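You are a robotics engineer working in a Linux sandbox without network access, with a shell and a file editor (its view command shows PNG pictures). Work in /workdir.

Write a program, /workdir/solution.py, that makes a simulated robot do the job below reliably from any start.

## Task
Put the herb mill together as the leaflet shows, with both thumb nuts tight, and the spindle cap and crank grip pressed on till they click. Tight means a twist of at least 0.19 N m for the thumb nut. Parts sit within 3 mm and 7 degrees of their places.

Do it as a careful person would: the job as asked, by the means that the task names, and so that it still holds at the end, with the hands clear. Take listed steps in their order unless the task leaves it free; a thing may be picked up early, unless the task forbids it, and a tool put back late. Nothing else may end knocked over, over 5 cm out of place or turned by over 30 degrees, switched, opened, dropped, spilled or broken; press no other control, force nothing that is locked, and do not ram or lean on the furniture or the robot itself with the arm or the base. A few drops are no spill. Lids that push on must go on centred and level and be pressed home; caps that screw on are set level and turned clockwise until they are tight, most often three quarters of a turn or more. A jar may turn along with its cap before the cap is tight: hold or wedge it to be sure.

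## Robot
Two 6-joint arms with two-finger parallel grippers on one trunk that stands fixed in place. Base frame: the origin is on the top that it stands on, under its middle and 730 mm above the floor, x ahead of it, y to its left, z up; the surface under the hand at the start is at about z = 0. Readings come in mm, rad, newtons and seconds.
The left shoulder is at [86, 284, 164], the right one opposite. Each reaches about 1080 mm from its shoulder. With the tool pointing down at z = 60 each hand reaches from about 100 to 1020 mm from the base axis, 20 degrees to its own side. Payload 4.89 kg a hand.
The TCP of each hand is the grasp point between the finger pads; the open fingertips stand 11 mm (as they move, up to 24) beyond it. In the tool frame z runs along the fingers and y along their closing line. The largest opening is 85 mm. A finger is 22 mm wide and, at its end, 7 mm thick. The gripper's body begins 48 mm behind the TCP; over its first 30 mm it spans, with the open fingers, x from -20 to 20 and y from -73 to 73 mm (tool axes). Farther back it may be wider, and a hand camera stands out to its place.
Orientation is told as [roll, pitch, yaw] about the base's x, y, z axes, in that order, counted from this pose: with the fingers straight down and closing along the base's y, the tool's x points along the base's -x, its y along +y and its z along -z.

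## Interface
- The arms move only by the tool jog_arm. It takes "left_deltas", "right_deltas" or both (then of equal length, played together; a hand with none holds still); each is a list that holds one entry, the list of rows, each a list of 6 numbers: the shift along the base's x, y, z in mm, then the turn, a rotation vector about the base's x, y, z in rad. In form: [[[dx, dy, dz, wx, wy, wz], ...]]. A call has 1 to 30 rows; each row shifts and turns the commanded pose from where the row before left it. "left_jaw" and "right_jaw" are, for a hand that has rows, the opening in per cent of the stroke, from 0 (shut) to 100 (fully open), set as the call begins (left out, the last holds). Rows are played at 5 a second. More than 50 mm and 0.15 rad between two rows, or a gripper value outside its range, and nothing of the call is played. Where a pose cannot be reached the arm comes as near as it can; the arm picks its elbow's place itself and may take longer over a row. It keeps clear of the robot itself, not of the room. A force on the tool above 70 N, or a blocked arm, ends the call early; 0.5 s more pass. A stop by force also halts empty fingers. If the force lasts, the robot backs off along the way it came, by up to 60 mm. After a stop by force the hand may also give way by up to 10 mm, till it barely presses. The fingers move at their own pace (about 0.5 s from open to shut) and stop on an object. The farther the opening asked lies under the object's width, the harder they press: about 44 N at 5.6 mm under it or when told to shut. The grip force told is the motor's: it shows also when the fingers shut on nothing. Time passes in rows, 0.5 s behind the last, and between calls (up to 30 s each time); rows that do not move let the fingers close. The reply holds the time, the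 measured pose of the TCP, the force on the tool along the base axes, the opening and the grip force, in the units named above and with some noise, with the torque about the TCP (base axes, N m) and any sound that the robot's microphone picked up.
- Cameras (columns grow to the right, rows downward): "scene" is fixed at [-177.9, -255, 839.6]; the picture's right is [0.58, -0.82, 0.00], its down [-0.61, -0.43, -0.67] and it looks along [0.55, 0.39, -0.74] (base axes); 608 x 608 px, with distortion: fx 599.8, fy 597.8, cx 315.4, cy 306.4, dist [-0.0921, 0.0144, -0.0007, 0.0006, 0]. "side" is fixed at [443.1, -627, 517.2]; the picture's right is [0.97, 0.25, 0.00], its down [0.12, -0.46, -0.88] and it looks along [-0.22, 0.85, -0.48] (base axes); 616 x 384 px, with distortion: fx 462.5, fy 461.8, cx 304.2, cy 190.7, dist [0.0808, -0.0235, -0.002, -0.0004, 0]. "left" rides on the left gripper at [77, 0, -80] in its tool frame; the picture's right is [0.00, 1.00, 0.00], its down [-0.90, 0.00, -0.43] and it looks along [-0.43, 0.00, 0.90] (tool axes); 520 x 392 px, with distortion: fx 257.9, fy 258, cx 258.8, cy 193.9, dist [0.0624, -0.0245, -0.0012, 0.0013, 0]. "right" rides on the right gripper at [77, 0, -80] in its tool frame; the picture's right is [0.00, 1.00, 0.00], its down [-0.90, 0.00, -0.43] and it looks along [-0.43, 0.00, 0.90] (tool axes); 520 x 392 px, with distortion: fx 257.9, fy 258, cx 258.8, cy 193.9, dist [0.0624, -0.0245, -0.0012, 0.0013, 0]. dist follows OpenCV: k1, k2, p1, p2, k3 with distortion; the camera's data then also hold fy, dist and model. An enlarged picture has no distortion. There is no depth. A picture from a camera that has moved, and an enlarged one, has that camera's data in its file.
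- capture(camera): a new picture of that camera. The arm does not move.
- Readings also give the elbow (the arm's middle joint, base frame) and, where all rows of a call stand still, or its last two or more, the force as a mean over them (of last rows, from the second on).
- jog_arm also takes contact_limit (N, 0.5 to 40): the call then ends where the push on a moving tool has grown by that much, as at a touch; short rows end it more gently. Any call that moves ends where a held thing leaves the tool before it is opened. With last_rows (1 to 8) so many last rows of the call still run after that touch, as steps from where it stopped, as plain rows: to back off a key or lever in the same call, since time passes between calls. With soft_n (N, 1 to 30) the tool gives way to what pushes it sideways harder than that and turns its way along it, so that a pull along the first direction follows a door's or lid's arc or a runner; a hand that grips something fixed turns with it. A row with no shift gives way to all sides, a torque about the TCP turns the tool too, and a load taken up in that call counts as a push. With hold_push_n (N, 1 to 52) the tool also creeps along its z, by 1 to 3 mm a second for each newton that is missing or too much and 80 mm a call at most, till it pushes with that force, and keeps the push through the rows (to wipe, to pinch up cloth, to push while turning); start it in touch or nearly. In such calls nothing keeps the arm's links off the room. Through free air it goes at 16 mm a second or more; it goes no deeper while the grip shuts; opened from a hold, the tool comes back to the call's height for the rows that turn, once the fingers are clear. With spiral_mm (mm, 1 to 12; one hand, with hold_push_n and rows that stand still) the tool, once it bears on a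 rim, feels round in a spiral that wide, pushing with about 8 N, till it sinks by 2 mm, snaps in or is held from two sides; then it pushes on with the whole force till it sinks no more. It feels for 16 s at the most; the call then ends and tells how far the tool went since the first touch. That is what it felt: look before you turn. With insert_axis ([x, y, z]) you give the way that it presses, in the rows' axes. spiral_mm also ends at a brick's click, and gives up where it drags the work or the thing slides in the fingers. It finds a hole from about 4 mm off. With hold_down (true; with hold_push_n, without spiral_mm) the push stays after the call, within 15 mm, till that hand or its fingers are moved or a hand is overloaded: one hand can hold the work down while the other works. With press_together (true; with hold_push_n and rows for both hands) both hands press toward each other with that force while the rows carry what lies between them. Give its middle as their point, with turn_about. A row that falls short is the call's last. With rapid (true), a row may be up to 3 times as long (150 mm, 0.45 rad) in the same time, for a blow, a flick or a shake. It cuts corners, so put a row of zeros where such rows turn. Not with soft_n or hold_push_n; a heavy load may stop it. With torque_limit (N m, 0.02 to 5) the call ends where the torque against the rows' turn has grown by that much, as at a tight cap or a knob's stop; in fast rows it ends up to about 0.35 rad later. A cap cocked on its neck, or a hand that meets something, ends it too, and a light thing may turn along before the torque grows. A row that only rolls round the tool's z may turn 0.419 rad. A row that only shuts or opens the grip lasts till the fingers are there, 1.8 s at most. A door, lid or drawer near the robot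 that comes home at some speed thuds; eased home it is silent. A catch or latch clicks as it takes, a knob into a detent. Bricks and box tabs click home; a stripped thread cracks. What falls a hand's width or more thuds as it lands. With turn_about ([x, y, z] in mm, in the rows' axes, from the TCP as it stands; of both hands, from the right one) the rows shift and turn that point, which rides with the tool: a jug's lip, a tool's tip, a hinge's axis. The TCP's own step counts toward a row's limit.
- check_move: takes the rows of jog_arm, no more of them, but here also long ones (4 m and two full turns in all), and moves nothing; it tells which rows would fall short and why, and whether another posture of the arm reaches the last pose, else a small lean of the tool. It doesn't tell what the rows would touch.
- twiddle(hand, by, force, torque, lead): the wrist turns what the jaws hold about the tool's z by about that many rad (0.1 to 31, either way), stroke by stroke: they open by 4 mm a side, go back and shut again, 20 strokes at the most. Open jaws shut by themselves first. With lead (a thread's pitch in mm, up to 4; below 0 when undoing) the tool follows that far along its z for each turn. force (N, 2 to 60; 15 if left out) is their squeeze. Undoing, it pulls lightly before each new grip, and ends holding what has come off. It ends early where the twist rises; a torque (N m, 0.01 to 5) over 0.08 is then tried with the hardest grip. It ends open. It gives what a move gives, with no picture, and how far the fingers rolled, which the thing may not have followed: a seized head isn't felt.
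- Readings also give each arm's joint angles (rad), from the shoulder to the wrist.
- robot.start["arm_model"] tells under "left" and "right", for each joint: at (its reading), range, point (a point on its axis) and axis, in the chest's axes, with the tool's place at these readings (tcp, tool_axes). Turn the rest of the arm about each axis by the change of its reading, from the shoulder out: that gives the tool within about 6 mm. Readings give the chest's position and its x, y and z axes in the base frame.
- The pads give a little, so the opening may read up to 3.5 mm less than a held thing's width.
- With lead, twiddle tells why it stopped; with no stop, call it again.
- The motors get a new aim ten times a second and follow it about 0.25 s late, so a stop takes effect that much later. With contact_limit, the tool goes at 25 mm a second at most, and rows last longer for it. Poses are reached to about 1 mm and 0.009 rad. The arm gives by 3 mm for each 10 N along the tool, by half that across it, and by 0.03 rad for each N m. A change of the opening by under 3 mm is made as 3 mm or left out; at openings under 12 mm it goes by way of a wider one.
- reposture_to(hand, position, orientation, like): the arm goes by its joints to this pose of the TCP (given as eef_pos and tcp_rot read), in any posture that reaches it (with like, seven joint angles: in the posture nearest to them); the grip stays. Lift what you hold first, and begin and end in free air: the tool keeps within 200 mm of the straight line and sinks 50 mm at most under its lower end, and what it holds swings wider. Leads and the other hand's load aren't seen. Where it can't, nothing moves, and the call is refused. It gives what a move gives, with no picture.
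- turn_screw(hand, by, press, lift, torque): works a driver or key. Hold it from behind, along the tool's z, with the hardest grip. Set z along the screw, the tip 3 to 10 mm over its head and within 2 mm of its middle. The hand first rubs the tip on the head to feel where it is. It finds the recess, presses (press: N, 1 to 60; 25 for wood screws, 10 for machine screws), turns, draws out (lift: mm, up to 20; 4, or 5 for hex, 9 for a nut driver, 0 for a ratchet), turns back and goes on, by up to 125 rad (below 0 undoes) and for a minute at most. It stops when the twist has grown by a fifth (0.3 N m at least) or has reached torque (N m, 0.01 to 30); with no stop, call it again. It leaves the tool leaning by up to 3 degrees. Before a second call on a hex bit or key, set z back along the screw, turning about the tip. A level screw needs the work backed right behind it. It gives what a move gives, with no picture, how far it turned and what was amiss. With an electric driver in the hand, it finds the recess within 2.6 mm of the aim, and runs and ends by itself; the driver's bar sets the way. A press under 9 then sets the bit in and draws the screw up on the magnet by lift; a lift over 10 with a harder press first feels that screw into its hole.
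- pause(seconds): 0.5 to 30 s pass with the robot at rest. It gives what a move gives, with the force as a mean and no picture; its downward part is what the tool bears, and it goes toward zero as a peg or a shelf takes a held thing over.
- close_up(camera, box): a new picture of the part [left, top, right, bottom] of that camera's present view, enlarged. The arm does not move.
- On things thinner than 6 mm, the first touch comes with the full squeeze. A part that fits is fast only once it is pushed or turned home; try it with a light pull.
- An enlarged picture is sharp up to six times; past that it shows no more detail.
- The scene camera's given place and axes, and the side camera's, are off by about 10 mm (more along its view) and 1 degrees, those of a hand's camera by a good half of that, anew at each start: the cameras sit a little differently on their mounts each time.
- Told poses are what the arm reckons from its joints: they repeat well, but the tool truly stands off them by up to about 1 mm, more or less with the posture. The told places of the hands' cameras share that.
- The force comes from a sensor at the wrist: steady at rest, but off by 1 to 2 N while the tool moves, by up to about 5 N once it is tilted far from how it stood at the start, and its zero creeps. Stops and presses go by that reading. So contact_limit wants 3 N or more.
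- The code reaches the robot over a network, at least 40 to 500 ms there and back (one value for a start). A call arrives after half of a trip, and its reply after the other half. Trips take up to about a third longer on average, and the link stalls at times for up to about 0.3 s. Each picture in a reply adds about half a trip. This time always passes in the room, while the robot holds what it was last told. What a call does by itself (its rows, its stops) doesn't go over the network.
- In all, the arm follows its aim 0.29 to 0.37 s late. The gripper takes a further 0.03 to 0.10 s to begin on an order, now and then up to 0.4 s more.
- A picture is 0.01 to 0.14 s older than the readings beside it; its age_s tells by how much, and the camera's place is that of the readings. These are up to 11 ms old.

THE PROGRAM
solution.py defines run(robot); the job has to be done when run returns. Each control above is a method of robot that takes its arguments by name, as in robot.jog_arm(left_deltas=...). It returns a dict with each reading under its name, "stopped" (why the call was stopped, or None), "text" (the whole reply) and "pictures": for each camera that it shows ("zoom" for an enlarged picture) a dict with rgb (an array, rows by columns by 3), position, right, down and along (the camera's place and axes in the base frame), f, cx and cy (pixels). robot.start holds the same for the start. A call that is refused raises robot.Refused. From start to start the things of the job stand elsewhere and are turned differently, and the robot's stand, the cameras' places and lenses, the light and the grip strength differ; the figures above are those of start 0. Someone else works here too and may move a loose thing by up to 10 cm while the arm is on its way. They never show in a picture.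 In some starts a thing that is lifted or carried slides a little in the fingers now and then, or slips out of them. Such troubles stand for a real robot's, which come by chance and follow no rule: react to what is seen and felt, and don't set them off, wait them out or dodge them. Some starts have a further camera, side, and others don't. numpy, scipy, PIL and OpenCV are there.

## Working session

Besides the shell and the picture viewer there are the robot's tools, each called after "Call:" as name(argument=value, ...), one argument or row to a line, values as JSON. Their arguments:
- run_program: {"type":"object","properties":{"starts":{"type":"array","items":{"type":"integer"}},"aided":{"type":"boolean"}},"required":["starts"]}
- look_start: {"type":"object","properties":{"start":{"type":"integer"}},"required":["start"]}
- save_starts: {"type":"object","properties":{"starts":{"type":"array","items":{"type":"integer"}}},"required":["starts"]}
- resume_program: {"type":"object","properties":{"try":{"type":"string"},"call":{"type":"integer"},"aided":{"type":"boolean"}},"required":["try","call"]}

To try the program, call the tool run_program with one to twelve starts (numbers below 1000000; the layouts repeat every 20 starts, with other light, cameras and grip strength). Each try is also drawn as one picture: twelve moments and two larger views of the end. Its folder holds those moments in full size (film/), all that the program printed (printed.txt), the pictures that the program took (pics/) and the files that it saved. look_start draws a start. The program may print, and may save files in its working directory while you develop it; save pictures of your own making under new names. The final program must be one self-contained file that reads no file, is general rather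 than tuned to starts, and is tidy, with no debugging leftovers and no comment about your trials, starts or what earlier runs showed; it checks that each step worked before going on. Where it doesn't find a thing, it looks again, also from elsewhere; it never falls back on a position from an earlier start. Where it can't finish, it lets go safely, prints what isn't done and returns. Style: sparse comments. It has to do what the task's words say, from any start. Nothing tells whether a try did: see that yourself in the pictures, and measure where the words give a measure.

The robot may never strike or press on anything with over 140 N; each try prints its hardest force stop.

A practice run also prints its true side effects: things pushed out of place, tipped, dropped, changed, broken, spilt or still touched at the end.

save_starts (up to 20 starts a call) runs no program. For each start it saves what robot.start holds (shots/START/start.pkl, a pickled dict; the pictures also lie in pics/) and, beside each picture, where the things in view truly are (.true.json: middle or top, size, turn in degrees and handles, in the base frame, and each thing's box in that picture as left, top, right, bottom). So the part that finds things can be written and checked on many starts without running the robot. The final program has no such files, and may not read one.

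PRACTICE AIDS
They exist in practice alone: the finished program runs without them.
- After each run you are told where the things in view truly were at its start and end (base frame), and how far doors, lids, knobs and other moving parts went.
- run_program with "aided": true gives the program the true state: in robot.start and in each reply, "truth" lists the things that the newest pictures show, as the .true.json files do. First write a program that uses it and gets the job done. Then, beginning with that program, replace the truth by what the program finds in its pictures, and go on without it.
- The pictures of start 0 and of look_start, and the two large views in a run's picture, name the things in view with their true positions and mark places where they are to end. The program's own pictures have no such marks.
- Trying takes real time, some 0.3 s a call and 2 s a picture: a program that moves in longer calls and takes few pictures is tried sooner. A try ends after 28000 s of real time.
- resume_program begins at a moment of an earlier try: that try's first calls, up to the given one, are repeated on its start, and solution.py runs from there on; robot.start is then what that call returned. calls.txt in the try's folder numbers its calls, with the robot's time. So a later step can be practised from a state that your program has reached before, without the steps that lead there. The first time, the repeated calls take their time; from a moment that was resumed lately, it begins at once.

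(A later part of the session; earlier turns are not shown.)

```bash
cd /workdir && cat src/h_job.py
```

```text
# ---------------------------------------------------------------- the assembly

ATTEMPTS = 9
SPINDLE_FOOT = 48.0
SPINDLE_TOP = SPINDLE_FOOT + SPINDLE_LENGTH
CRANK_Z, CRANK_PLAY = SPINDLE_FOOT + SPINDLE_SHOULDER, 4.0
NUT_HOLD, NUT_CLEAR, NUT_PITCH, NUT_TURNS = 127.5, 31.0, 1.0, 9
NUT_SNUG, NUT_TIGHT, NUT_AMPLE = 0.14, 0.22, 0.31
PINCH_Z, PINCH_RUN, PINCH_WIDE, PINCH_NARROW, PINCH_HOME = 152.0, 36.0, 50.0, 43.0, 36.8


class Seat(NamedTuple):
    place: tuple    # in the housing's frame
    top: float      # height of what the part goes over or into
    guided: float   # height of the part's foot from which on the spindle is inside it; 0 if it never is
    free: float     # how far above its place the part may stop and still count as put on


SEATS = {
    "drawer": Seat((0, FRONT_Y, FLOOR_Z), 0, 0, 0),
    "spindle": Seat((0, 0, SPINDLE_FOOT), BUSH_TOP, 0, 4),
    "spring": Seat((0, 0, BUSH_TOP), SPINDLE_TOP, 130, 2),
    "cone": Seat((0, 0, 78), SPINDLE_TOP, 130, 2),
    "ring": Seat((0, 0, 60), SPINDLE_TOP, 0, 2),
    "hopper": Seat((0, 0, 90.1), SPINDLE_TOP, 114, 2),
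    "nut": Seat((STUD_X, 0, 93.8), STUD_TOP, 0, 8.4),
    "crank": Seat((0, 0, CRANK_Z), SPINDLE_TOP, 147, 2),
    "grip": Seat((PIN_X, 0, CRANK_Z + 2), CRANK_Z + PIN_TOP, 0, 5),
    "cap": Seat((0, 0, CRANK_Z + 12), SPINDLE_TOP, 0, 6),
}
DRAWER_WAY, KNOB = [(-95, 22), (-87, 2), (-48, 2)], 26.0
# Places of the TCP in the housing's frame, yaws to try there, and how many of them must be free.
WORK = [(0, 0, 220, ANY_YAW[::2], 8), (0, 0, 110, ANY_YAW[::2], 8), (-STUD_X, 0, 175, ANY_YAW[::2], 6),
        (STUD_X, 0, 175, ANY_YAW[::2], 6), (PIN_X, 0, 210, ANY_YAW[::2], 6), (0, -120, 100, ACROSS, 1),
        (0, -130, 44, ACROSS, 1)]


class Assembly(Bench):
    def place_of(self, part, housing=None):
        """Where the part belongs, going by the things that it sits on."""
        housing = self.housing.pose if housing is None else housing
        x, y, z = SEATS[part.kind].place
        if part.kind == "nut" and self.all("nut").index(part):
            x = -x
        place = housing @ shift(x, y, z)
        if part.kind == "grip" and self.crank.fitted:
            place[:2, 3] = apply(self.crank.pose, (PIN_X, 0, PIN_TOP))[:2]
        elif part.kind in ("crank", "cap") and self.spindle.fitted:
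            place[:2, 3] = apply(self.spindle.pose, (0, 0, SPINDLE_LENGTH))[:2]
        return level(place)

    def seatings(self, part, grasp, opening, housing=None):
        """The ways in that have room, the easiest first; each is a list of tool poses."""
        hand, seat, place = self.hand, SEATS[part.kind], self.place_of(part, housing)
        ground, entry, twist = place[2, 3] - seat.place[2], place, 0.0
        if seat.guided and self.spindle.fitted:
            twist = wrap(yaw_of(inv(place) @ self.spindle.pose), 90) * (part is self.crank)
            entry = flat(*apply(self.spindle.pose, (0, 0, SPINDLE_LENGTH))[:2], yaw_of(place) + twist, place[2, 3])
        if part.kind == "drawer":
            stages = [place @ shift(0, y, z) for y, z in DRAWER_WAY]
        else:
            stages = [(entry, seat.top + 6)]
            if seat.guided:
                stages += [(entry, seat.guided), (place @ turn(-np.sign(twist) * CRANK_PLAY), seat.guided - 6)]
            stages = [raised(pose, height - seat.place[2]) for pose, height in stages] + [place]
        ways = np.array([np.array(stages) @ turn(yaw) @ inv(grasp)
                         for yaw in range(0, 360, SYMMETRY.get(part.kind, 15))])
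        if seat.top == SPINDLE_TOP:
            ways[..., 2, 3] = np.maximum(ways[..., 2, 3], ground + SPINDLE_TOP + 1.5 - PALM)
        slack = np.minimum(hand.slack(ways[:, 0], opening, (part, grasp), margin=2),
                           hand.slack(ways[:, -1], opening + 12, skip=(part, self.spindle), margin=0))
        effort = [abs(wrap(yaw_of(way[0] @ FLIP) - hand.yaw)) / 30 for way in ways] - np.minimum(slack, 12)
        return [ways[index] for index in np.argsort(effort) if slack[index] > 0]

    def fitting_picks(self, part):
        """The ways to take the part from which it can go straight into its place."""
        return self.picks(part, grips_of(part)[:1], PITCHES if part is self.spindle else (0,),
                          lambda pick: self.seatings(part, inv(pick.pose) @ part.pose, pick.grip.width))

    def is_handy(self, part, pose):
        """Whether the part, standing at the pose, is out of the way and can be taken beside the growing mill."""
        trial, others = Thing(part.kind, pose), [thing for thing in self.room.things if thing is not part]
        mill = self.reserved[0]
        with self.room.supposing(self.reserved[:-1] if part.kind == "drawer" else self.reserved):
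            if self.room.thing_gaps(placed(pose, part.shape.balls)) < 5:
                return False
        with self.room.supposing(others + [mill] * (part.kind != "drawer")):
            picks = list(islice(self.picks(trial, GRIPS[part.kind][:1], (0,)), 4))
        if part.kind in ("drawer", "crank"):
            with self.room.supposing(self.all("stand") + [self.spindle] * (part.kind == "drawer")):
                picks = [pick for pick in picks
                         if self.seatings(part, inv(pick.pose) @ pose, pick.grip.width, mill.pose)]
        return bool(picks)

    def bring_out(self, part):
        def leads_out(pick):
            return next(self.spots(part, inv(pick.pose) @ part.pose, pick.grip.width), None) is not None

        self.lift(part, self.picks(part, GRIPS[part.kind], PITCHES, leads_out))
        self.set_down(lambda spot: self.is_handy(part, spot))

    def fetch(self, part):
        first = next(self.fitting_picks(part), None) if part.known else None
        self.find(part, first and yaw_of(first.pose @ FLIP))
        try:
            self.lift(part, self.fitting_picks(part))
        except NoWay:
            if part is self.spindle:
                raise
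            self.bring_out(part)
            self.find(part)
            self.lift(part, self.fitting_picks(part))

    def standing(self):
        """The things that cannot be moved out of the way."""
        return [thing for thing in self.things if thing.kind in ("stand", "spindle", "packet")]

    def is_open(self, thing, spare):
        balls = placed(thing.pose, thing.shape.balls[::5])
        with self.room.supposing(self.standing()):
            return min(self.room.fixed_gaps(balls), self.room.thing_gaps(balls)) > spare

    def is_workable(self, site, spare=0.0):
        """Whether the hand would get at every place of the mill, with room to spare, if the housing stood there."""
        hand, room, fixed = self.hand, self.room, self.standing()
        places = apply(site, [work[:3] for work in WORK[:-2]])
        if norm(places[:, :2] - hand.arm.base).min() < 245 + spare or not self.is_open(Thing("mill", site), 3 + spare):
            return False
        with room.supposing(fixed):
            for x, y, z, yaws, needed in WORK:
                poses = [site @ tool_pose((x, y, z), yaw) for yaw in yaws]
                if np.sum(hand.slack(poses, 50, margin=2) > spare) < needed:
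                    return False
        with room.supposing(fixed + [Thing("housing", site)]):
            drawer, grip = Thing("drawer", np.eye(4)), GRIPS["drawer"][0]
            return (any(self.seatings(drawer, inv(grip_pose(np.eye(4), grip, yaw)), grip.width, site)
                        for yaw in grip.yaws)
                    and next(self.picks(self.spindle, GRIPS["spindle"], PITCHES), None) is not None)

    def track(self, site):
        """The housing at places along the way from where it stands to the site."""
        way = (site - level(self.housing.pose))[:3, 3]
        return [Thing("housing", shift(*-way * share) @ site) for share in np.linspace(0, 1, int(norm(way) / 25) + 2)]

    def choose_site(self):
        """Where the housing stands, if that will do, or else the nearest good place for it."""
        here, best = level(self.housing.pose), None
        if self.is_workable(here):
            return here
        for move in sorted(product(range(-300, 301, 12), repeat=2), key=norm):
            site = shift(*move) @ here
            if best is not None and norm((site - here)[:2, 3]) > norm((best - here)[:2, 3]) + 100:
                break
            if self.is_workable(site, 6.0) and all(self.is_open(thing, 3.0) for thing in self.track(site)[:-1]):
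                best = site if best is None else best
                with self.room.supposing(self.standing()):
                    if len(self.pinches(site @ shift(PIN_X))) > 3:
                        return site
        if best is None:
            raise Failed("there is no room to work round the housing")
        return best

    def clear_site(self):
        """Moves aside the parts that are in the way or hard to get at, and shifts the housing if it must."""
        if self.hand.load:
            self.set_down()
        if not self.stand.known:
            self.find(self.stand)
        self.find(self.housing)
        self.measure_mill()
        site = self.choose_site()
        stays = np.allclose(site, level(self.housing.pose))
        self.reserved = [Thing("mill", site), *([] if stays else self.track(site)), Thing("way", site)]
        for part in self.room.things:
            if part.kind in SEATS and part is not self.spindle:
                if not part.known:
                    self.find(part)
                for _ in range(2):
                    if not self.hand.load and not self.is_handy(part, part.pose):
                        self.find(part)
                        with suppress(NoWay):
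                            self.bring_out(part)
        if self.hand.load or stays:
            return not self.hand.load
        for thing in self.track(site):
            if self.room.thing_gaps(placed(thing.pose, thing.shape.balls[::5]), (self.housing,)) < 0:
                raise Failed("a part stands in the housing's way")
        self.slide_housing(site)
        return self.is_workable(level(self.housing.pose)) and self.clear_site()

    def slide_housing(self, site):
        hand, housing = self.hand, self.housing
        self.find(housing)
        self.take(housing, self.picks(housing, GRIPS["housing"], PITCHES, lambda pick: hand.slack(
            [site @ inv(housing.pose) @ pick.pose], pick.opening, skip=(housing,), margin=3)[0] > 0))
        hand.move(site @ inv(hand.grasp), 3.0, still=2, contact_limit=25)
        hand.let_go(8)
        housing.pose = flat(*housing.pose[:2, 3], yaw_of(housing.pose))
        hand.rise(50)
        self.find(housing)

    def measure_mill(self):
        """Measures the housing, and the spindle's top or the crank on it, from straight above."""
        hand, housing, spindle, crank = self.hand, self.housing, self.spindle, self.crank
        for _ in range(2):
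            points = apply(housing.pose, np.r_[CORNERS * (72, 42, 0) + (0, 0, 66), [(0, 0, SPINDLE_TOP)]])
            hand.go_and_see(points, 120)
            view = hand.look(around(housing.shape, housing.pose, 3), skip=(housing,))
            pose, quality = locate(housing.shape, [view], housing.pose, [5, 5, 0, 0, 0, 3])
            before = housing.pose
            if quality > LOOKS["housing"].least:
                housing.pose = pose
            else:
                housing.known = False
                self.find(housing)
            for part in self.room.things:
                if part.fitted:
                    part.pose = housing.pose @ inv(before) @ part.pose
            if quality > LOOKS["housing"].least:
                break
        if spindle.fitted and not crank.fitted:
            guess = housing.pose @ shift(z=SPINDLE_FOOT) @ turn(wrap(yaw_of(inv(housing.pose) @ spindle.pose), 90))
            view = hand.look(apply(guess, CORNERS * 9 + (0, 0, SPINDLE_LENGTH)), skip=(spindle,))
            pose, quality = locate(spindle.shape, [view], guess, [0, 0, 0, 2.5, 2.5, 45], [0.2, 0.2, 0.3, 3, 3, 45])
            if quality < 0.45:
                raise Failed("the spindle's top is not where it should be")
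            spindle.pose = pose
        if crank.fitted:
            before, view = crank.pose, hand.look(around(crank.shape, crank.pose, 15), skip=(crank,))
            pose, quality = locate(crank.shape, [view], before, [1, 1, 0, 0, 0, 25], [0.5, 0.5, 0, 0, 0, 25])
            if quality > 0.4:
                for part in (crank, *self.all("grip")):
                    part.pose = pose @ inv(before) @ part.pose if part.fitted else part.pose

    def is_seated(self, part):
        """Looks for the part at its place, from aside and from above, and measures the mill anew."""
        hand, drawer = self.hand, part.kind == "drawer"
        place = self.place_of(part)
        part.pose, part.known, part.fitted = place, True, False
        points = around(part.shape, place, 8)
        points = points[apply(inv(place), points)[:, 1] < 10] if drawer else points[points[:, 2] > 60]
        hand.go_and_see(points, 140, 0.45, yaw_of(place) + 90 if drawer else None, 4.0 if drawer else 1.0)
        views = [hand.look(points, skip=(part,))]
        self.measure_mill()
        views.append(hand.look(points, skip=(part,)))
        place, swing = self.place_of(part), {"spindle": 45, "crank": 20, "cone": 15, "hopper": 2}.get(part.kind, 0)
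        spans = [1.5, 3, 0, 0, 0, 1] if drawer else [2, 2, 2.5, 0, 5 * (part is self.crank), swing]
        pose, quality = locate(part.shape, views, place, spans, np.add(spans, (0, 0, 0.3, 0.7, 0.7, 0)))
        spans = [2, 25, 0, 0, 0, 2] if drawer else [2.5, 2.5, 30, 0, 0, swing]
        other, better = locate(part.shape, views, place @ (shift(y=-24) if drawer else shift(z=29)), spans,
                               np.add(spans, (0, 0, 0.3, 3, 3, 0)))
        if better > quality + 0.1:
            pose, quality = other, better
        part.pose, part.known = pose, quality > 0.3
        off = inv(place) @ pose
        off[2, 3] = max(off[2, 3], off[2, 3] / 2)
        play = 2.0 * (part.kind in ("crank", "grip"))
        part.fitted = bool(part.known and norm(off[:3, 3]) < 2.8 + play and tilt_of(off) < 4.5 + play)
        return part.fitted

    def is_on_mill(self, part):
        off = (inv(self.place_of(part)) @ part.pose)[:3, 3]
        if part is self.hand.load or not part.known:
            return False
        return abs(off[0]) < 4 and (-50 < off[1] < 4 if part.kind == "drawer" else abs(off[1]) < 4 and off[2] > -4)

    def check_mill(self):
        """Makes sure, from where the hand is, that the housing still stands where it was measured."""
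        hand, housing = self.hand, self.housing
        view = hand.look(around(housing.shape, housing.pose, 3), skip=(housing,))
        if len(view.edges(housing.shape, housing.pose)[0]) > 60:
            pose, quality = locate(housing.shape, [view], housing.pose, [4, 4, 0, 0, 0, 2])
            moved = norm((pose - housing.pose)[:2, 3]) > 2.5
            if quality < 0.5 or moved and quality > match(housing.shape, [view], housing.pose) + 0.08:
                hand.rise(20)
                self.measure_mill()
                raise Failed("the mill has been moved")

    def approach(self, part):
        """Carries the part to where its way in begins, and returns that way."""
        hand = self.hand
        if hand.load is not part:
            self.fetch(part)
        starts = [way[0] for way in self.seatings(part, hand.grasp, hand.opening)]
        start = starts[hand.travel(starts)]
        self.check_hold()
        self.check_mill()
        ways = self.seatings(part, hand.grasp, hand.opening)
        if not ways:
            raise NoWay(f"there is no room to put the {part.kind} on")
        return min(ways, key=lambda way: np.abs(way[0] - start).sum())

    def lower(self, part, way):
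        """Lowers the part along its way, feeling round for the hole wherever it catches."""
        hand, low_enough = self.hand, way[-1][2, 3] + SEATS[part.kind].free
        hand.settle(way[0])
        for _ in range(4):
            path = [hand.aim]
            for stage in [*way[1:-1], raised(way[-1], -1)]:
                if stage[2, 3] < path[-1][2, 3]:
                    path += list(hand.line(path[-1], stage, 3.0))
            hand.play(path[1:], contact_limit=4)
            caught = hand.pose[2, 3]
            if caught < low_enough:
                return
            self.check_mill()
            hand.play([hand.aim] * 2, hold_push_n=6, spiral_mm=3, insert_axis=[0, 0, -1])
            if hand.pose[2, 3] < low_enough:
                return
            if hand.pose[2, 3] > caught - 1.5:
                break
            way = shift(*(hand.pose - way[np.argmin(np.abs(way[:, 2, 3] - caught))])[:2, 3]) @ way
        hand.rise(10)
        self.check_hold()
        self.measure_mill()
        raise Failed(f"the {part.kind} did not go on")

    def slip_on(self, part):
        if not part.fitted:
            self.lower(part, self.approach(part))
            self.hand.let_go()
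            self.hand.rise(30)

    def slide_in(self, drawer):
        hand = self.hand
        if not self.is_on_mill(drawer):
            _, start, end = self.approach(drawer)
            hand.settle(start)
            if hand.move(end, 4.0, contact_limit=5) and norm((hand.pose - end)[:3, 3]) > 8:
                hand.move(start, 8.0)
                hand.rise(30)
                self.set_down()
                self.measure_mill()
                raise Failed("the drawer did not go into its opening")
            hand.move(raised(hand.aim, -4), 1.5, contact_limit=3)
            hand.let_go(10)
            hand.rise(45)
        place = self.place_of(drawer)
        out = (inv(place) @ drawer.pose)[1, 3]
        starts = [place @ tool_pose((0, out - KNOB - 18, 34), yaw) for yaw in ACROSS]
        start = starts[hand.travel([raised(pose, 30) for pose in starts], 0)]
        if hand.move(start, 6.0, contact_limit=5):
            raise Failed("the fingers did not get behind the drawer's knob")
        hand.move(shift(*place[:3, 1] * (10 - out)) @ start, 4.0, contact_limit=5)
        hand.move(shift(*place[:3, 1] * -10) @ hand.aim)
        drawer.pose = place
        hand.rise(50)

    def screw_on(self, nut):
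        hand, stud = self.hand, self.place_of(nut)
        if self.is_on_mill(nut):
            hovers = [tool_pose((*stud[:2, 3], NUT_HOLD + 30), yaw) for yaw in ANY_YAW]
            if hand.move(raised(hovers[hand.travel(hovers, NUT_CLEAR)], -30), 5.0, contact_limit=5):
                raise Failed("the fingers did not get round the nut")
        else:
            self.lower(nut, self.approach(nut))
        hand.load, nut.pose = None, stud
        mill = [thing for thing in self.things if thing.fitted] + [self.housing, nut]
        back, ahead = (hand.free_roll(way, NUT_CLEAR, mill) for way in (1, -1))
        start, stroke = tool_pose(hand.aim[:3, 3], hand.yaw + back), max(back + ahead, 10)
        for _ in range(NUT_TURNS * 360 // stroke):
            self.regrip(start)
            if hand.move(raised(start, -NUT_PITCH * stroke / 360) @ turn(stroke), torque_limit=0.11):
                twist = self.tighten(min(stroke, 130), zero=self.regrip(start))
                if twist > NUT_TIGHT:
                    break
        else:
            twist = 0.0
        hand.set_opening(NUT_CLEAR)
        hand.rise(40)
        if twist < NUT_TIGHT:
            raise Failed("the nut did not come tight")
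        print(f"The nut took a twist of {twist:.2f} N m.")

    def regrip(self, pose):
        """Rolls back with the fingers clear of both nut and hopper, and shuts them; returns the idle twist."""
        hand = self.hand
        hand.set_opening(NUT_CLEAR)
        hand.move(pose, still=2)
        idle = hand.twist
        hand.set_opening(0)
        if abs(hand.opening - GRIPS["nut"][0].width) > 3:
            hand.set_opening(NUT_CLEAR)
            raise Failed("the fingers did not close on the nut")
        return idle

    def tighten(self, degrees, zero):
        """Turns in small steps until the twist is ample or the pads have slid over the knurl; returns its peak."""
        hand, twists = self.hand, []
        for _ in range(degrees // 3):
            hand.play([hand.aim @ turn(3)])
            twists.append(hand.twist - zero)
            if twists[-1] > NUT_AMPLE or len(twists) > 14 and max(twists) < NUT_SNUG:
                break
        return max(twists)

    def press_on(self, part):
        hand, hand.snapped = self.hand, False
        if not self.is_on_mill(part):
            self.lower(part, self.approach(part))
        elif part.fast:
            return
        else:
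            self.take(part, self.picks(part, GRIPS[part.kind], (0,)))
        for force in (12, 18, 24, 30):
            if not hand.snapped:
                hand.play([hand.aim] * 5, hold_push_n=force)
        part.fast = hand.snapped
        hand.let_go()
        hand.rise(30)
        if not part.fast:
            raise Failed(f"the {part.kind} did not click")

    def pinches(self, pin):
        """Poses of a hand on its side that have one fingertip under the crank's end and one over its grip."""
        hand, close = self.hand, (self.crank, *self.all("grip"), *self.all("nut"))
        lean, heading, way = np.array(list(product((90, 84), range(-110, 111, 10), (-1, 1)))).T
        poses = np.array([flat(*pin[:2, 3], yaw_of(pin) + yaw, PINCH_Z) @ turn(roll, EX)
                          for yaw, roll in zip(heading + 90 * way, way * lean)])
        poses = poses @ FLIP @ shift(z=7 - fingertip(PINCH_NARROW))
        room = np.minimum(hand.slack(poses, PINCH_WIDE, skip=close, margin=3),
                          hand.slack(shift(*PINCH_RUN * pin[:3, 0]) @ poses, PINCH_WIDE, margin=5))
        order = np.argsort(abs(heading) / 60 - lean - np.minimum(room, 8))
        return poses[order[room[order] > 0]]

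    def pinch(self, grip):
        """Slides in along the crank, narrowing in time to pass over the nut, and shuts; tells if the grip clicked."""
        hand, pin = self.hand, flat(*grip.pose[:2, 3], yaw_of(self.crank.pose))
        pinches, out = self.pinches(pin), pin[:3, 0]
        pinch = pinches[hand.travel(shift(*PINCH_RUN * out) @ pinches, PINCH_WIDE)]
        outside, inside = hand.aim, raised(pinch, 2.5)
        hand.settle(outside)
        hand.snapped = False
        aslant = np.arccos(np.clip(-out @ pinch[:3, 2], -1, 1))
        if not hand.move(shift(*(10 + 4 * aslant) * out) @ pinch, 5.0, contact_limit=5):
            hand.play([raised(hand.aim, 2.5)] * 2, PINCH_NARROW)
            hand.move(inside, 3.0, contact_limit=8)
            outside = raised(outside, 2.5)
        if norm((hand.pose - inside)[:3, 3]) < 4:
            hand.play([hand.aim] * 6, 0)
            grip.fast = hand.snapped or PINCH_HOME - 4 < hand.opening < PINCH_HOME
            hand.set_opening(PINCH_NARROW + 2)
        hand.move(outside, 6.0, still=1)
        return grip.fast

    def pinch_on(self, grip):
        """The crank gives way under a push from above, so the fingers press grip and crank together if they can."""
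        if not self.is_on_mill(grip):
            self.slip_on(grip)
            self.check_on_mill(grip)
        for elsewhere in (False, True):
            with suppress(NoWay):
                if elsewhere:
                    self.turn_crank(max((-135, -90, -45, 45, 90, 135, 180), key=self.room_to_pinch))
                if grip.fast or self.pinch(grip):
                    return
            self.check_on_mill(grip)
        self.press_on(grip)

    def check_on_mill(self, part):
        if not self.is_seated(part) and not self.is_on_mill(part):
            raise Failed(f"the {part.kind} did not stay on")

    def room_to_pinch(self, swing):
        return min(len(self.pinches(level(self.crank.pose) @ turn(swing) @ shift(PIN_X))), 30) - abs(swing) / 45

    def turn_crank(self, swing):
        hand, crank, grip = self.hand, self.crank, self.all("grip")[0]
        axis = flat(*crank.pose[:2, 3])
        arc = np.array([axis @ turn(angle) @ inv(axis) for angle in np.linspace(0, swing, 6 + int(abs(swing) / 3))])
        self.take(grip, self.picks(grip, GRIPS["grip"], (0,), lambda pick: hand.slack(
            arc @ pick.pose, pick.opening, skip=(grip, crank), margin=3).min() > 0))
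        before = grip.pose
        hand.play(list(arc @ hand.aim), contact_limit=10)
        crank.pose = level(grip.pose @ inv(before)) @ crank.pose
        hand.let_go()
        hand.rise(30)
        self.measure_mill()

    def point_crank(self):
        """Makes the crank point as on the leaflet."""
        if abs(yaw_of(inv(self.housing.pose) @ self.crank.pose)) > 3:
            self.turn_crank(yaw_of(inv(self.crank.pose) @ self.housing.pose))
        return abs(yaw_of(inv(self.housing.pose) @ self.crank.pose)) <= 3

    def attempt(self, action):
        """Repeats the action until it reports success, getting the hand clear after each mishap."""
        for index in range(ATTEMPTS):
            try:
                if action():
                    return
                trouble = "it is not yet as it should be"
            except (Failed, self.robot.Refused) as mishap:
                trouble = mishap
                self.back_off(afresh=index % 2)
            print("Trying again:", trouble)
        raise Failed(trouble)

    def back_off(self, afresh):
        try:
            self.hand.rise()
            if afresh and self.hand.load not in (None, self.spindle):
                self.set_down()
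        except (Failed, self.robot.Refused):
            self.hand.lose_aim()

    def fit(self, part, put_on):
        def once():
            near = norm((part.pose - self.place_of(part))[:2, 3]) < 15
            if near and part is not self.hand.load or part is self.spindle and not part.known:
                self.is_seated(part)
            put_on(part)
            return self.is_seated(part)

        self.attempt(once)

    def steps(self):
        yield "looking over the table", lambda: (self.measure_room(), self.survey())
        yield "making room", lambda: self.attempt(self.clear_site)
        ways = {"drawer": self.slide_in, "nut": self.screw_on, "grip": self.pinch_on, "cap": self.press_on}
        for kind in SEATS:
            for part in self.all(kind):
                yield f"fitting the {kind}", partial(self.fit, part, ways.get(kind, self.slip_on))
        yield "pointing the crank", lambda: self.attempt(self.point_crank)

    def stand_clear(self):
        hand = self.hand
        try:
            with suppress(Failed, self.robot.Refused):
                if hand.load:
                    self.set_down()
            if hand.load:
                hand.move(raised(hand.aim, -hand.aim[2, 3]), 5.0, contact_limit=4)
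                hand.let_go()
            hand.rise()
            hand.travel([shift(0, y, z) @ hand.aim for y in (0, -100, 100) for z in (120, 60)])
        except Exception as mishap:
            print("The hand could not be drawn back any further:", mishap)


def run(robot):
    assembly = Assembly(robot)
    steps = list(assembly.steps())
    for index, (name, action) in enumerate(steps):
        try:
            action()
        except Exception as trouble:
            print(f"Stopped while {name}: {trouble}. Not done:", ", ".join(name for name, _ in steps[index:]))
            break
    else:
        print("The herb mill is together.")
    assembly.stand_clear()
```

```bash
cd /workdir && cat src/g_bench.py && cat dev/all.sh && cat dev/dry.py
```

```text
# ---------------------------------------------------------------- finding, picking and moving parts

ANY_YAW, ACROSS, ALONG = range(0, 360, 15), (90, 270), (0, 180)
PITCHES = (0, 8, -8, 15, -15, 25, -25, 35, -35, 45, -45, 55, -55)


class Grip(NamedTuple):
    point: tuple    # where the fingertips end, in the part's frame
    width: float
    yaws: tuple     # the hand's yaws in that frame
    lean: int = 55  # the largest pitch of the hand
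    slide: int = 0  # how far the fingertips go beyond that point as the hand leans, to keep off a side wall
    sink: int = 0   # how far they go below it


# The first grip of a kind is the one to fit it with; the others serve to bring it into the open.
GRIPS = {
    "housing": [Grip((0, 0, 61.5), 18, (0, 30, 150, 180, 210, 330), 25)],
    "drawer": [Grip((0, 20, 10), 55.4, ACROSS, 0), Grip((0, 40, 10), 55.4, ACROSS, 35),
               Grip((0, 66, 10), 55.4, ACROSS), Grip((0, 77.3, 18), 3.5, ALONG, slide=11)],
    "spindle": [Grip((0, 0, 68), 8, ANY_YAW, 35)],
    "spring": [Grip((0, 0, 2), 14.8, ANY_YAW)],
    "cone": [Grip((0, 0, 2), 31.3, ANY_YAW)],
    "ring": [Grip((0, 0, 16), 50, ANY_YAW)],
    "hopper": [Grip((0, 0, 20), 60, ANY_YAW)],
    "nut": [Grip((0, 0, 4), 24.7, ANY_YAW)],
    "crank": [Grip((0, 0, 2), 21.5, ALONG), Grip((35, 0, 1), 13.6, ALONG), Grip((PIN_X, 0, 6.5), 6, ANY_YAW)],
    "cap": [Grip((0, 0, 4), 20, ANY_YAW)],
    "grip": [Grip((0, 0, 10), 26, ANY_YAW)],
}
BELLIES = {"spindle": 70, "spring": 10.5, "cone": 10.5, "ring": 15, "nut": 15, "cap": 10.5, "grip": 20}


class Pick(NamedTuple):
    grip: Grip
    pose: np.ndarray
    hover: np.ndarray
    opening: float


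def grips_of(part):
    """The part's grips; one that has fallen over is taken across its widest place, or else by its ends."""
    if part.upright:
        return GRIPS[part.kind]
    belly, length, tilt = (0, 0, BELLIES[part.kind]), part.shape.height, tilt_of(part.pose)
    heading = np.degrees(np.arctan2(part.pose[1, 2], part.pose[0, 2])) - yaw_of(part.pose)
    sink = min(6, apply(part.pose, belly)[2] - 1)
    grips = [Grip(belly, GRIPS[part.kind][0].width, (heading, heading + 180) if tilt < 150 else ANY_YAW, sink=sink)]
    if part.kind in ("nut", "cap", "grip", "ring") and tilt < 150:
        grips.append(Grip((0, 0, length / 2), length, (heading + 90, heading - 90), sink=sink))
    return grips


def grip_pose(part_pose, grip, yaw, pitch=0.0):
    tips, yaw = apply(part_pose, grip.point) - grip.sink * EZ, yaw_of(part_pose) + yaw
    point = tips + 6 * EZ - grip.slide * np.sin(np.radians(pitch)) * turn(yaw)[:3, 0]
    pose = tool_pose(point, yaw, pitch) @ shift(z=6 - fingertip(grip.width))
    dip = tips[2] - 0.5 - lowest(placed(pose, hand_balls(grip.width)))
    return raised(pose, max(dip - (tips[2] > 8) * 5, 0) if pitch else 0)


def swung(part, tool, swing):
    """How the part comes to rest if the leaning tool that holds it swings over by that angle."""
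    return part.shape.grounded(turn(swing, unit(np.cross(EZ, tool[:3, 2]))) @ part.pose)


class Bench:
    """The table with its loose parts, and the left hand that works there; the right one stands aside."""

    def __init__(self, robot):
        self.robot, self.room, self.reserved, self.misses, self.vacated = robot, Room(), [], [], None
        self.hand, self.idle = Hand(robot, "left", self.room), Hand(robot, "right", self.room)
        self.hand.other, self.idle.other = self.idle, self.hand
        self.things = [Thing(kind, np.eye(4), False) for kind in LOOKS for _ in range(LOOKS[kind].count)]
        self.room.things = self.things
        self.housing, self.stand, self.spindle, self.crank = (
            self.all(kind)[0] for kind in ("housing", "stand", "spindle", "crank"))

    def all(self, kind):
        return [thing for thing in self.things if thing.kind == kind]

    def measure_room(self):
        room, hands = self.room, (self.hand, self.idle)
        for _ in range(3):
            clear = min(hand.calibrate() for hand in hands) > 0.6
            views = [hand.view((0, 0, *PICTURE)) for hand in hands]
            room.far_wall, room.left_wall = table_ends(views[0])
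            room.leaflet, quality = find_leaflet(views, room.far_wall)
            if clear and quality > 0.35:
                return self.idle.travel([tool_pose(self.idle.arm.shoulder + (x, -60, 90), 0) for x in (330, 400)])
            for hand in hands:
                hand.move(shift(-30, 0, 30) @ hand.aim, still=2)
        raise Failed("the cameras do not show the room clearly")

    def overview(self, x, y, height):
        hand = self.hand
        hand.travel([hand.camera_at((x + dx, y + dy, height), yaw, pitch) for dx, dy in ((0, 0), (40, -40), (-60, 0))
                     for pitch in (25, 0) for yaw in (-90, -45, 90, 45, 0, -135, 135)], STROKE)
        hand.play([hand.aim] * 2)
        return hand.panorama()

    def survey(self):
        """Looks over the table from high above."""
        ys = np.linspace(self.room.left_wall - 210, -170, 4)
        self.identify_all([view for y in ys for view in self.overview(330, y, 390)])

    def sweep(self, yaw):
        """Goes over the table piece by piece."""
        views, offsets = [], np.array(list(product(range(-120, 121, 40), repeat=2)))
        for middle in product((110, 330, 550), np.linspace(-150, self.room.left_wall - 140, 4)):
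            points = np.array([(*place, 0) for place in offsets + middle if self.is_free(place)])
            if len(points) > 2:
                with suppress(NoWay):
                    self.hand.go_and_see(points, 280, yaw=yaw)
                    views += self.hand.panorama()
        self.identify_all(views)

    def identify_all(self, views):
        corners = (-20, self.room.left_wall - 870), (self.room.far_wall, self.room.left_wall)
        for closely, thing in product((False, True), self.things):
            if not thing.known and not (closely and thing.kind == "packet"):
                self.identify(thing, views, *corners, closely)

    def is_free(self, place):
        probe = string((*place, 6), (*place, 18), 4, 2)
        bases = min(norm(place - hand.arm.base) for hand in (self.hand, self.idle))
        fitted = [thing for thing in self.things if thing.fitted]
        return min(self.room.fixed_gaps(probe[None])[0], self.room.thing_gaps(probe, fitted), bases - 95) > 0

    def identify(self, thing, views, low, high, closely=True):
        """Takes the best sighting of the thing if it is beyond doubt, or else looks closely at the likely ones."""
        best, likely, enough = (0.0, thing.pose), *((0.2, 0.55) if thing.strayed else (0.3, 0.65))
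        for pose, quality in candidates(thing.kind, views, low, high, self.is_free)[:4]:
            thing.pose = pose
            if quality > LOOKS[thing.kind].sure and not best[0]:
                best = 1.0, thing.pose
            elif closely and quality > likely and best[0] < enough:
                with suppress(NoWay):
                    best = max(best, (self.inspect(thing, wary=True), thing.pose), key=lambda fit: fit[0])
        thing.pose = best[1]
        thing.known = is_convincing(thing, best[0])
        if thing.known:
            for view in views:
                view.blockers.append((thing.pose, thing.shape))
            if thing is self.stand and not (self.spindle.fitted or self.spindle.strayed):
                self.spindle.pose, self.spindle.known = raised(thing.pose, SPINDLE_IN_STAND), True

    def inspect(self, thing, yaw=None, wary=False):
        """Looks at the thing from close above and corrects its pose; returns the match."""
        doubtful = thing.strayed and LOOKS[thing.kind].falls and not (thing.upright and thing.pose[2, 3] > 2)
        points = around(thing.shape, thing.pose, 14 if doubtful else 8)
        thing.known = True
        self.hand.go_and_see(points, 110 + np.ptp(points[:, :2], axis=0).max() / 2, yaw=yaw)
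        view = self.hand.look(points, skip=(thing,))
        swing = {"cone": 15, "spindle": 45}.get(thing.kind, 6 * (thing.kind in SYMMETRY))
        if doubtful:
            thing.pose, quality = max(fallen_fits(thing, view), key=lambda fit: fit[1])
        else:
            thing.pose, quality = locate(thing.shape, [view], thing.pose, [6, 6, 0, 0, 0, swing])
        if wary and not LOOKS[thing.kind].period:
            for kind in {"nut", "cap", "cone"} - {thing.kind}:
                spans = [3, 3, 0, 0, 0, SYMMETRY.get(kind, 0) / 2]
                if locate(SHAPES[kind], [view], flat(*thing.middle[:2]), spans)[1] > quality:
                    return 0.0
        return quality

    def see(self, thing, yaw=None):
        thing.known = thing.known and is_convincing(thing, self.inspect(thing, yaw))
        return thing.known

    def search(self, thing, yaw=None):
        """Measures where the thing is; if it has gone, looks first nearby and then everywhere."""
        last = thing.middle[:2].round()
        if thing is self.spindle and (thing.upright or not thing.known):
            if not thing.known or thing.pose[2, 3] < 20:
                self.find(self.stand, yaw)
                thing.pose, thing.known = raised(self.stand.pose, SPINDLE_IN_STAND), True
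            if not thing.strayed:
                return
        if self.see(thing, yaw):
            return
        thing.strayed = True
        with suppress(NoWay):
            self.identify(thing, self.overview(*last, 300), last - 190, last + 190)
        for heading in (90, -90):
            if self.see(thing, yaw):
                return
            self.sweep(heading)
        if not self.see(thing, yaw):
            raise Lost(f"the {thing.kind} is nowhere to be seen")

    def find(self, thing, yaw=None):
        """Measures where the thing stands, after standing it up again if it has fallen over."""
        for _ in range(4):
            self.search(thing, yaw)
            if thing.upright or thing is self.spindle:
                thing.strayed = not thing.upright
                return
            self.stand_up(thing)
        raise Failed(f"the {thing.kind} does not stay upright")

    def rightings(self, part, swing):
        """The ways to take a fallen part from which a swing of the hand by that angle brings it more upright."""
        return self.picks(part, grips_of(part), (55, -35, 45, -45) if swing else PITCHES,
                          lambda pick: tilt_of(swung(part, pick.pose, swing)) < tilt_of(part.pose) - swing + 5)

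    def stand_up(self, part):
        """Takes the part with the hand leaning one way and sets it down with the hand leaning the other way.

        Where there is no room for that, it is only brought into the open."""
        def leads_out(pick):
            spots = self.spots(part, inv(pick.pose) @ part.pose, pick.grip.width, swung(part, pick.pose, swing))
            return next(spots, None) is not None

        def leads_on(spot):
            trial = Thing(part.kind, spot)
            with self.room.supposing([thing for thing in self.things if thing is not part]):
                return trial.upright or next(self.rightings(trial, min(tilt_of(spot), 90)), None)

        for swing in (min(tilt_of(part.pose), 90), 0):
            with suppress(NoWay):
                self.take(part, filter(leads_out, self.rightings(part, swing)))
                break
        else:
            raise NoWay(f"there is no way to grip the fallen {part.kind}")
        rest = swung(part, self.hand.pose, swing)
        self.hand.rise(25)
        self.set_down(leads_on, rest)

    def picks(self, part, grips, pitches, accept=None):
        """The ways to take the part that have room, the easiest first."""
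        hand, found, top = self.hand, [], apply(part.pose, part.shape.points)[:, 2].max()
        for grip, pitch, spare in product(grips, pitches, (16, 9)):
            if abs(pitch) > grip.lean:
                continue
            opening = min(grip.width + (8 if part is self.housing else spare), STROKE)
            poses = np.array([grip_pose(part.pose, grip, yaw, pitch) for yaw in grip.yaws])
            above = 12 + (0 if part is self.housing else top - apply(part.pose, grip.point)[2] + grip.sink)
            slack = np.min([hand.slack(raised(poses, height), opening, skip=(part,), margin=3)
                            for height in (0, above, max(above, 45))], 0)
            for pose, room in zip(poses, slack):
                effort = abs(pitch) / 2.5 + abs(wrap(yaw_of(pose @ FLIP) - hand.yaw)) / 40 + 3 * grips.index(grip)
                effort += 15 * sum(norm((pose - miss)[:3, 3]) < 8 and norm(rotvec(pose @ inv(miss))) < 0.1
                                   for miss in self.misses)
                if room > 0:
                    found.append((effort - min(room, 15) - spare / 2, Pick(grip, pose, raised(pose, above), opening)))
        picks = (pick for _, pick in sorted(found, key=lambda entry: entry[0]))
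        return filter(accept, picks) if accept else picks

    def take(self, part, picks):
        """Grips the part in the first of these ways that the arm can get to."""
        hand = self.hand
        for pick in islice(picks, 25):
            path = hand.way_to(pick.hover, pick.opening, [pick.pose])
            if path:
                break
        else:
            raise NoWay(f"there is no way to grip the {part.kind}")
        hand.follow(path, pick.opening)
        view = hand.look(around(part.shape, part.pose, 5), skip=(part,))
        spans = [3, 3, 0, 0, 0, 2 * (part.kind in SYMMETRY)]
        if locate(seen_as(part.kind, part.pose), [view], part.pose, spans)[1] < 0.25:
            part.known = False
            raise Failed(f"the {part.kind} is no longer where it was")
        self.misses.append(pick.pose)
        if hand.move(pick.pose, 6.0, contact_limit=7) and norm((hand.pose - pick.pose)[:3, 3]) > 2:
            raise Failed(f"the fingers met something on their way to the {part.kind}")
        hand.settle(pick.pose)
        hand.set_opening(0)
        if not max(pick.grip.width - 4, 1) < hand.opening < pick.grip.width + 2.5:
            hand.set_opening(pick.opening)
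            raise Failed(f"the fingers did not close on the {part.kind}")
        self.misses.pop()
        hand.grasp = inv(hand.pose) @ part.pose
        hand.grasp[1, 3] -= apply(hand.grasp, pick.grip.point)[1]
        hand.load, hand.grip, self.vacated = part, pick.grip, part.pose

    def lift(self, part, picks):
        self.take(part, picks)
        self.hand.rise(40)
        self.check_hold()

    def check_hold(self):
        """Measures how the load sits in the fingers; one that hangs askew is set down to be taken afresh."""
        hand, part = self.hand, self.hand.load
        view = hand.look(around(part.shape, part.pose, 7), skip=(part,))
        guess = part.pose
        axes = flat(*apply(guess, hand.grip.point)[:2], yaw_of(hand.pose @ FLIP), apply(guess, hand.grip.point)[2] + 6)
        play = 1.5 * (part.kind not in ("spindle", "spring"))
        swing = 1.5 * (part.kind in SYMMETRY and part.kind != "drawer")
        pose, quality = locate(part.shape, [view], guess, [play, 0, 0, 0, 0, swing],
                               [play, play / 2, 0.4, 0, 0, swing], axes)
        slid, better = locate(part.shape, [view], raised(guess, -8), [2 * play, 0, 15, 0, 9 * play, 0],
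                              [play, play / 3, 15, 0, 9 * play, swing], axes)
        if better > quality + 0.1:
            pose, quality = slid, better
        hand.grasp, part.pose = inv(hand.pose) @ pose, pose
        if part is not self.spindle and (quality < 0.25 or tilt_of(part.pose) > (7 if part is self.crank else 2.5)):
            self.set_down()
            raise Failed(f"the {part.kind} has shifted in the fingers")

    def spots(self, part, grasp, opening, rest=np.eye(4)):
        """Free places of the table, out of the way of the work, where the hand can let go of the part; best first."""
        room = self.room
        spots = np.array([flat(x, y, yaw) for x in range(170, 550, 30) for y in range(-160, 430, 30)
                          for yaw in range(0, 360, 45)]) @ rest
        with room.supposing(room.things + self.reserved):
            balls = placed(spots, part.shape.balls[::3])
            clear = np.minimum(room.thing_gaps(balls, (part,)), room.fixed_gaps(balls))
        effort = 0.04 * (norm(spots[:, :2, 3] - (340, 110)) + norm(spots[:, :2, 3] - part.pose[:2, 3]))
        effort += [abs(wrap(yaw_of(spot) - yaw_of(part.pose))) / 40 for spot in spots]
        order = np.argsort(effort - np.minimum(clear, 55))
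        order = order[clear[order] > 15]
        for first in range(0, len(order), 100):
            batch = spots[order[first:first + 100]]
            slack = [self.hand.slack(raised(batch, height) @ inv(grasp), opening + 12, (part, grasp), margin=7)
                     for height in (0, 70)]
            yield from batch[np.min(slack, 0) > 3]

    def set_down(self, accept=lambda spot: True, rest=None):
        """Puts the load on a free spot, or else where it came from."""
        hand, part = self.hand, self.hand.load
        if rest is None:
            rest = np.eye(4) if tilt_of(self.vacated) < 20 else part.shape.grounded(self.vacated)
        spots = [] if part is self.spindle else list(self.spots(part, hand.grasp, hand.opening, rest))
        spots = [*islice(filter(accept, spots), 10), *spots[:56:2], self.vacated]
        spot = spots[hand.travel([raised(spot, 32) @ inv(hand.grasp) for spot in spots])]
        hand.move(raised(spot, -3) @ inv(hand.grasp), 3.0, contact_limit=4)
        hand.let_go()
        part.pose = shift(*(part.pose - spot)[:2, 3]) @ spot
        hand.rise(30)


#!/bin/bash
cd /workdir; L=${@:-$(seq 0 19)}; export OMP_NUM_THREADS=1 OPENBLAS_NUM_THREADS=1
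echo $L | tr ' ' '\n' | xargs -P2 -I{} sh -c 'timeout 150 python3 dev/dry.py $FLAG {} > /tmp/dry{}.txt 2>&1'
for n in $L; do uniq /tmp/dry$n.txt | grep -v "is together" | sed 's/Not done.*//; s/few(37):approach:housing//' | tr '\n' ' ' | cut -c1-420; echo; done
"""dry run with perfect vision and a kinematic robot: python3 dev/dry.py [-v] n..."""
import sys, io, contextlib
sys.path.insert(0, '/workdir/dev')
exec(open('/workdir/dev/lib.py').read()); exec(open('/workdir/dev/starts.py').read().replace('from lib import *', ''))
import traceback
VERB = '-v' in sys.argv
def scatter(room, rng):
    D = pickle.load(open('/workdir/dev/kinds.pkl', 'rb'))
    old = room.things; room.things = [t for t in old if t.kind == 'packet']
    order = ['housing', 'stand', 'drawer', 'hopper', 'crank', 'ring', 'cone', 'grip', 'nut', 'cap', 'spring']
    for t in sorted([t for t in old if t.kind in order], key=lambda t: order.index(t.kind)):
        for k in range(5000):
            x, y, wall = D[t.kind][rng.integers(len(D[t.kind]))][:3]
            t.pose = flat(*rng.normal((x, y - wall + room.left_wall), 35), rng.uniform(-180, 180)); b = placed(t.pose, t.shape.balls); d = norm(b[:, :2] - (60, 420)) - b[:, 3]
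            if (room.thing_gaps(b) > (10 if t.kind == 'hopper' else 22) and room.fixed_gaps(b) > (55 if t.kind in ('drawer', 'cone', 'spring') else 23) and d.min() > dict(housing=145, drawer=85).get(t.kind, 120) and norm(t.pose[:2, 3] - (60, 420)) < 800
                and (room.left_wall - b[:, 1] - b[:, 3]).min() > 55 and norm(t.pose[:2, 3]) > (175 if t.kind == 'housing' else 95) and norm(b[:, :2] - (60, -420)).min() > 120 and t.pose[0, 3] < room.far_wall - 100): break
        room.things.append(t)
        if t.kind == 'stand': room.things.append(Thing('spindle', raised(t.pose, 4)))
class Dry:
    class Refused(Exception): pass
    def __init__(s, n):
        seed = n; n = n % 20; s.start = start(n); T = truth(n); s.room = room_from_truth(T); s.r = {k: v for k, v in s.start.items() if k not in ('pictures', 'arm_model')}
        s.r['text'] = ''; s.r['stopped'] = None; s.held = None; s.calls = 0; s.notes = []; s.worst = (99, '')
        s.P = {h: frame(s.r[h + '_eef_pos'], Rotation.from_euler('xyz', s.r[h + '_tcp_rot']).as_matrix() @ DOWN) for h in ('left', 'right')}
        s.home = {id(t): t.pose.copy() for t in s.room.things}; s.tw = 0
        if not any(t.kind == 'stand' for t in s.room.things): s.room.things.append(Thing('stand', raised(s.one('spindle').pose, -4)))
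        for o in T:
            if 'packet' in o['name']: s.room.things.append(Thing('packet', flat(*o['centre'][:2], 0)))
        if seed >= 20: scatter(s.room, np.random.default_rng(seed))
    def one(s, k): return [t for t in s.room.things if t.kind == k][0]
    def jog_arm(s, **k):
        r = s.r = dict(s.r); s.calls += 1; r['text'] = ''; r['stopped'] = None
        for h in ('left', 'right'):
            if h + '_deltas' not in k: continue
            rows = k[h + '_deltas'][0]; assert 1 <= len(rows) <= 30
            if h + '_jaw' in k:
                w = k[h + '_jaw'] * .85
                if callers(2, 1) == 'pinch' and w == 0: w = 35.5
                elif False: pass
                elif w == 0 and h == 'left' and not s.held:
                    tip = apply(s.P[h], (0, 0, 20))
                    c = [(norm(apply(t.pose, g.point) - tip), i, g) for i, t in enumerate(s.room.things) for g in GRIPS.get(t.kind, ())]
                    d, i, g = min(c)
                    if s.room.things[i].kind == 'nut' and callers(2, 2) == 'set_opening<regrip': w = g.width
                    elif d < 18: s.held = s.room.things[i]; s.g = inv(s.P[h]) @ s.held.pose; w = g.width
                elif s.held and h == 'left' and w > r['left_gripper_width']:
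                    t = s.held; s.held = None; H = s.one('housing').pose; loc = (inv(H) @ t.pose)[:3, 3]
                    if t.kind != 'housing' and loc[2] > 6:
                        x, y, z = SEATS[t.kind].place
                        t.pose = t.pose.copy(); t.pose[2, 3] = z
                        if t.kind == 'drawer': t.pose = H @ shift(x, y, z)
                    else: t.pose = flat(*t.pose[:2, 3], yaw_of(t.pose))
                r[h + '_gripper_width'] = w
            for w in np.array(rows):
                assert norm(w[:3]) <= 50 and norm(w[3:]) <= .15, w
                s.P[h] = frame(s.P[h][:3, 3] + w[:3], rot(w[3:]) @ s.P[h][:3, :3])
                if s.held and h == 'left': s.held.pose = s.P[h] @ s.g
                if callers(2, 1) == 'turn_crank':
                    c = s.one('crank'); d = (s.held.pose - c.pose)[:2, 3]; c.pose = flat(*c.pose[:2, 3], np.degrees(np.arctan2(d[1], d[0])), c.pose[2, 3])
            if callers(2, 1) == 'turn_crank': s.notes.append(f"TURN{yaw_of(inv(s.one('housing').pose) @ s.one('crank').pose):.0f}")
            r[h + '_eef_pos'] = list(s.P[h][:3, 3]); r[h + '_tcp_rot'] = list(Rotation.from_matrix(s.P[h][:3, :3] @ DOWN).as_euler('xyz'))
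            r['clock'] = round(r['clock'] + len(rows) * .2 + .9, 1)
            if 'hold_push_n' in k or callers(2, 1) == 'pinch' and k.get('left_jaw') == 0:
                r['text'] = 'heard: snap'
                if callers(2, 1) == 'pinch':
                    t = s.P[h][:3, 2]; s.notes.append(f"PINCH lean{tilt_of(s.P[h] @ FLIP):.0f} head{wrap(np.degrees(np.arctan2(-t[1], -t[0])) - yaw_of(s.one('crank').pose)):.0f}")
                elif s.held and s.held.kind == 'grip': s.notes.append('NOPINCH')
            if 'torque_limit' in k: r['stopped'] = 'torque'
            r['left_moment'] = [0, 0, .35 * (callers(2, 1) == 'tighten')]
            if VERB: print('   ', s.calls, callers(), s.P[h][:3, 3], np.degrees(r[h + '_tcp_rot']).round(), r[h + '_gripper_width'])
        return r
    def check_move(s, **k): return dict(text='every row is in reach')
    def twiddle(s, **k):
        s.tw += 1; return dict(s.r, stopped='the twist at the wrist rose to the torque asked for')
    def pause(s, **k): return s.r
    def close_up(s, camera, box):
        C = s.P[camera] @ shift(77, 0, -80) @ turn(-25.51, EY) @ turn(90); z = 520 / (box[2] - box[0])
        return dict(s.r, text='', pictures=dict(zoom=dict(rgb=IMG, position=C[:3, 3], right=C[:3, 0], down=C[:3, 1], along=C[:3, 2], f=258 * z, cx=(258.8 - box[0]) * z, cy=(193.9 - box[1]) * z)))
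if '-p' in sys.argv:
    sys.argv.remove('-p'); _pinch = Assembly.pinch; Assembly.pinch = lambda s, g: _pinch(s, g) if abs(yaw_of(inv(s.housing.pose) @ s.crank.pose)) > 20 else False
IMG = np.zeros((392, 520, 3), np.uint8)
def callers(n=2, k=4):
    out = []; f = sys._getframe(n)
    while f and len(out) < k:
        if f.f_code.co_name not in ('play', 'move', '<lambda>', '<genexpr>', '<listcomp>', 'wrapped', 'once', 'attempt', 'zoom', 'view'): out.append(f.f_code.co_name)
        f = f.f_back
    return '<'.join(out)
NAMES = {id(v): k for k, v in SHAPES.items()}
def _vinit(self, picture, pose, blockers=()):
    self.rgb, self.pose, self.blockers = picture["rgb"], pose, list(blockers)
    self.focal, self.centre = picture["f"], np.array([picture["cx"], picture["cy"]]); self.size = np.array(self.rgb.shape[1::-1])
View.__init__ = _vinit
def locate(shape, views, guess, spans, sigmas=None, axes=None):
    kind = NAMES.get(id(shape))
    if kind is None: return guess, 1.0
    t = min([t for t in R.room.things if t.kind == kind], key=lambda t: norm((t.pose - guess)[:3, 3]))
    if norm((t.pose - guess)[:3, 3]) > max(spans[:3]) * 1.5 + 3: return guess, 0.1
    pose = t.pose.copy()
    per = SYMMETRY.get(kind)
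    d = yaw_of(guess) - yaw_of(pose)
    pose = pose @ turn(d - (wrap(d, per) if per else 0))
    n = sum(len(v.edges(shape, pose)[0]) for v in views)
    if n < 40: R.notes.append(f'few({n}):{callers(2,1)}:{kind}')
    return pose, 0.85
def candidates(kind, views, low, high, is_free):
    return [(flat(*t.pose[:2, 3], yaw_of(t.pose)), 0.95) for t in R.room.things if t.kind == kind and is_free(t.pose[:2, 3])]
def table_ends(view): return R.room.far_wall - 6, R.room.left_wall - 6
def find_leaflet(views, far): return R.room.leaflet, 1.0
def traced(cls, *names):
    for name in names:
        def make(f, name):
            def wrapped(self, *a, **k):
                kind = getattr(a[0], 'kind', '') if a else ''
                if VERB: print('==', name, kind)
                t = time.process_time(); r = f(self, *a, **k); t = time.process_time() - t
                if name == 'bring_out': R.notes.append(f'out:{kind}>{a[0].pose[0,3]:.0f},{a[0].pose[1,3]:.0f}')
                if name == 'choose_site' and np.abs(r - self.housing.pose).max() > .3: R.notes.append(f'site{six(inv(self.housing.pose) @ r)[[0,1,5]].round()}')
                if name == 'take' and tilt_of(self.hand.pose @ FLIP) > 1: R.notes.append(f'pitch:{kind}:{tilt_of(self.hand.pose @ FLIP):.0f}')
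                if t > 8: R.notes.append(f'slow:{name}:{kind}:{t:.0f}')
                return r
            return wrapped
        setattr(cls, name, make(getattr(cls, name), name))
traced(Assembly, 'choose_site', 'bring_out', 'slide_housing', 'set_down', 'take')
if __name__ == '__main__':
    for n in [int(a) for a in sys.argv[1:] if a != '-v']:
        R = Dry(n); t = time.process_time(); print('---', n)
        try: run(R)
        except Exception: traceback.print_exc(limit=-4)
        print(f'   clock {R.r["clock"]:.0f} calls {R.calls} cpu {time.process_time() - t:.0f}', ' '.join(R.notes), flush=True)
```

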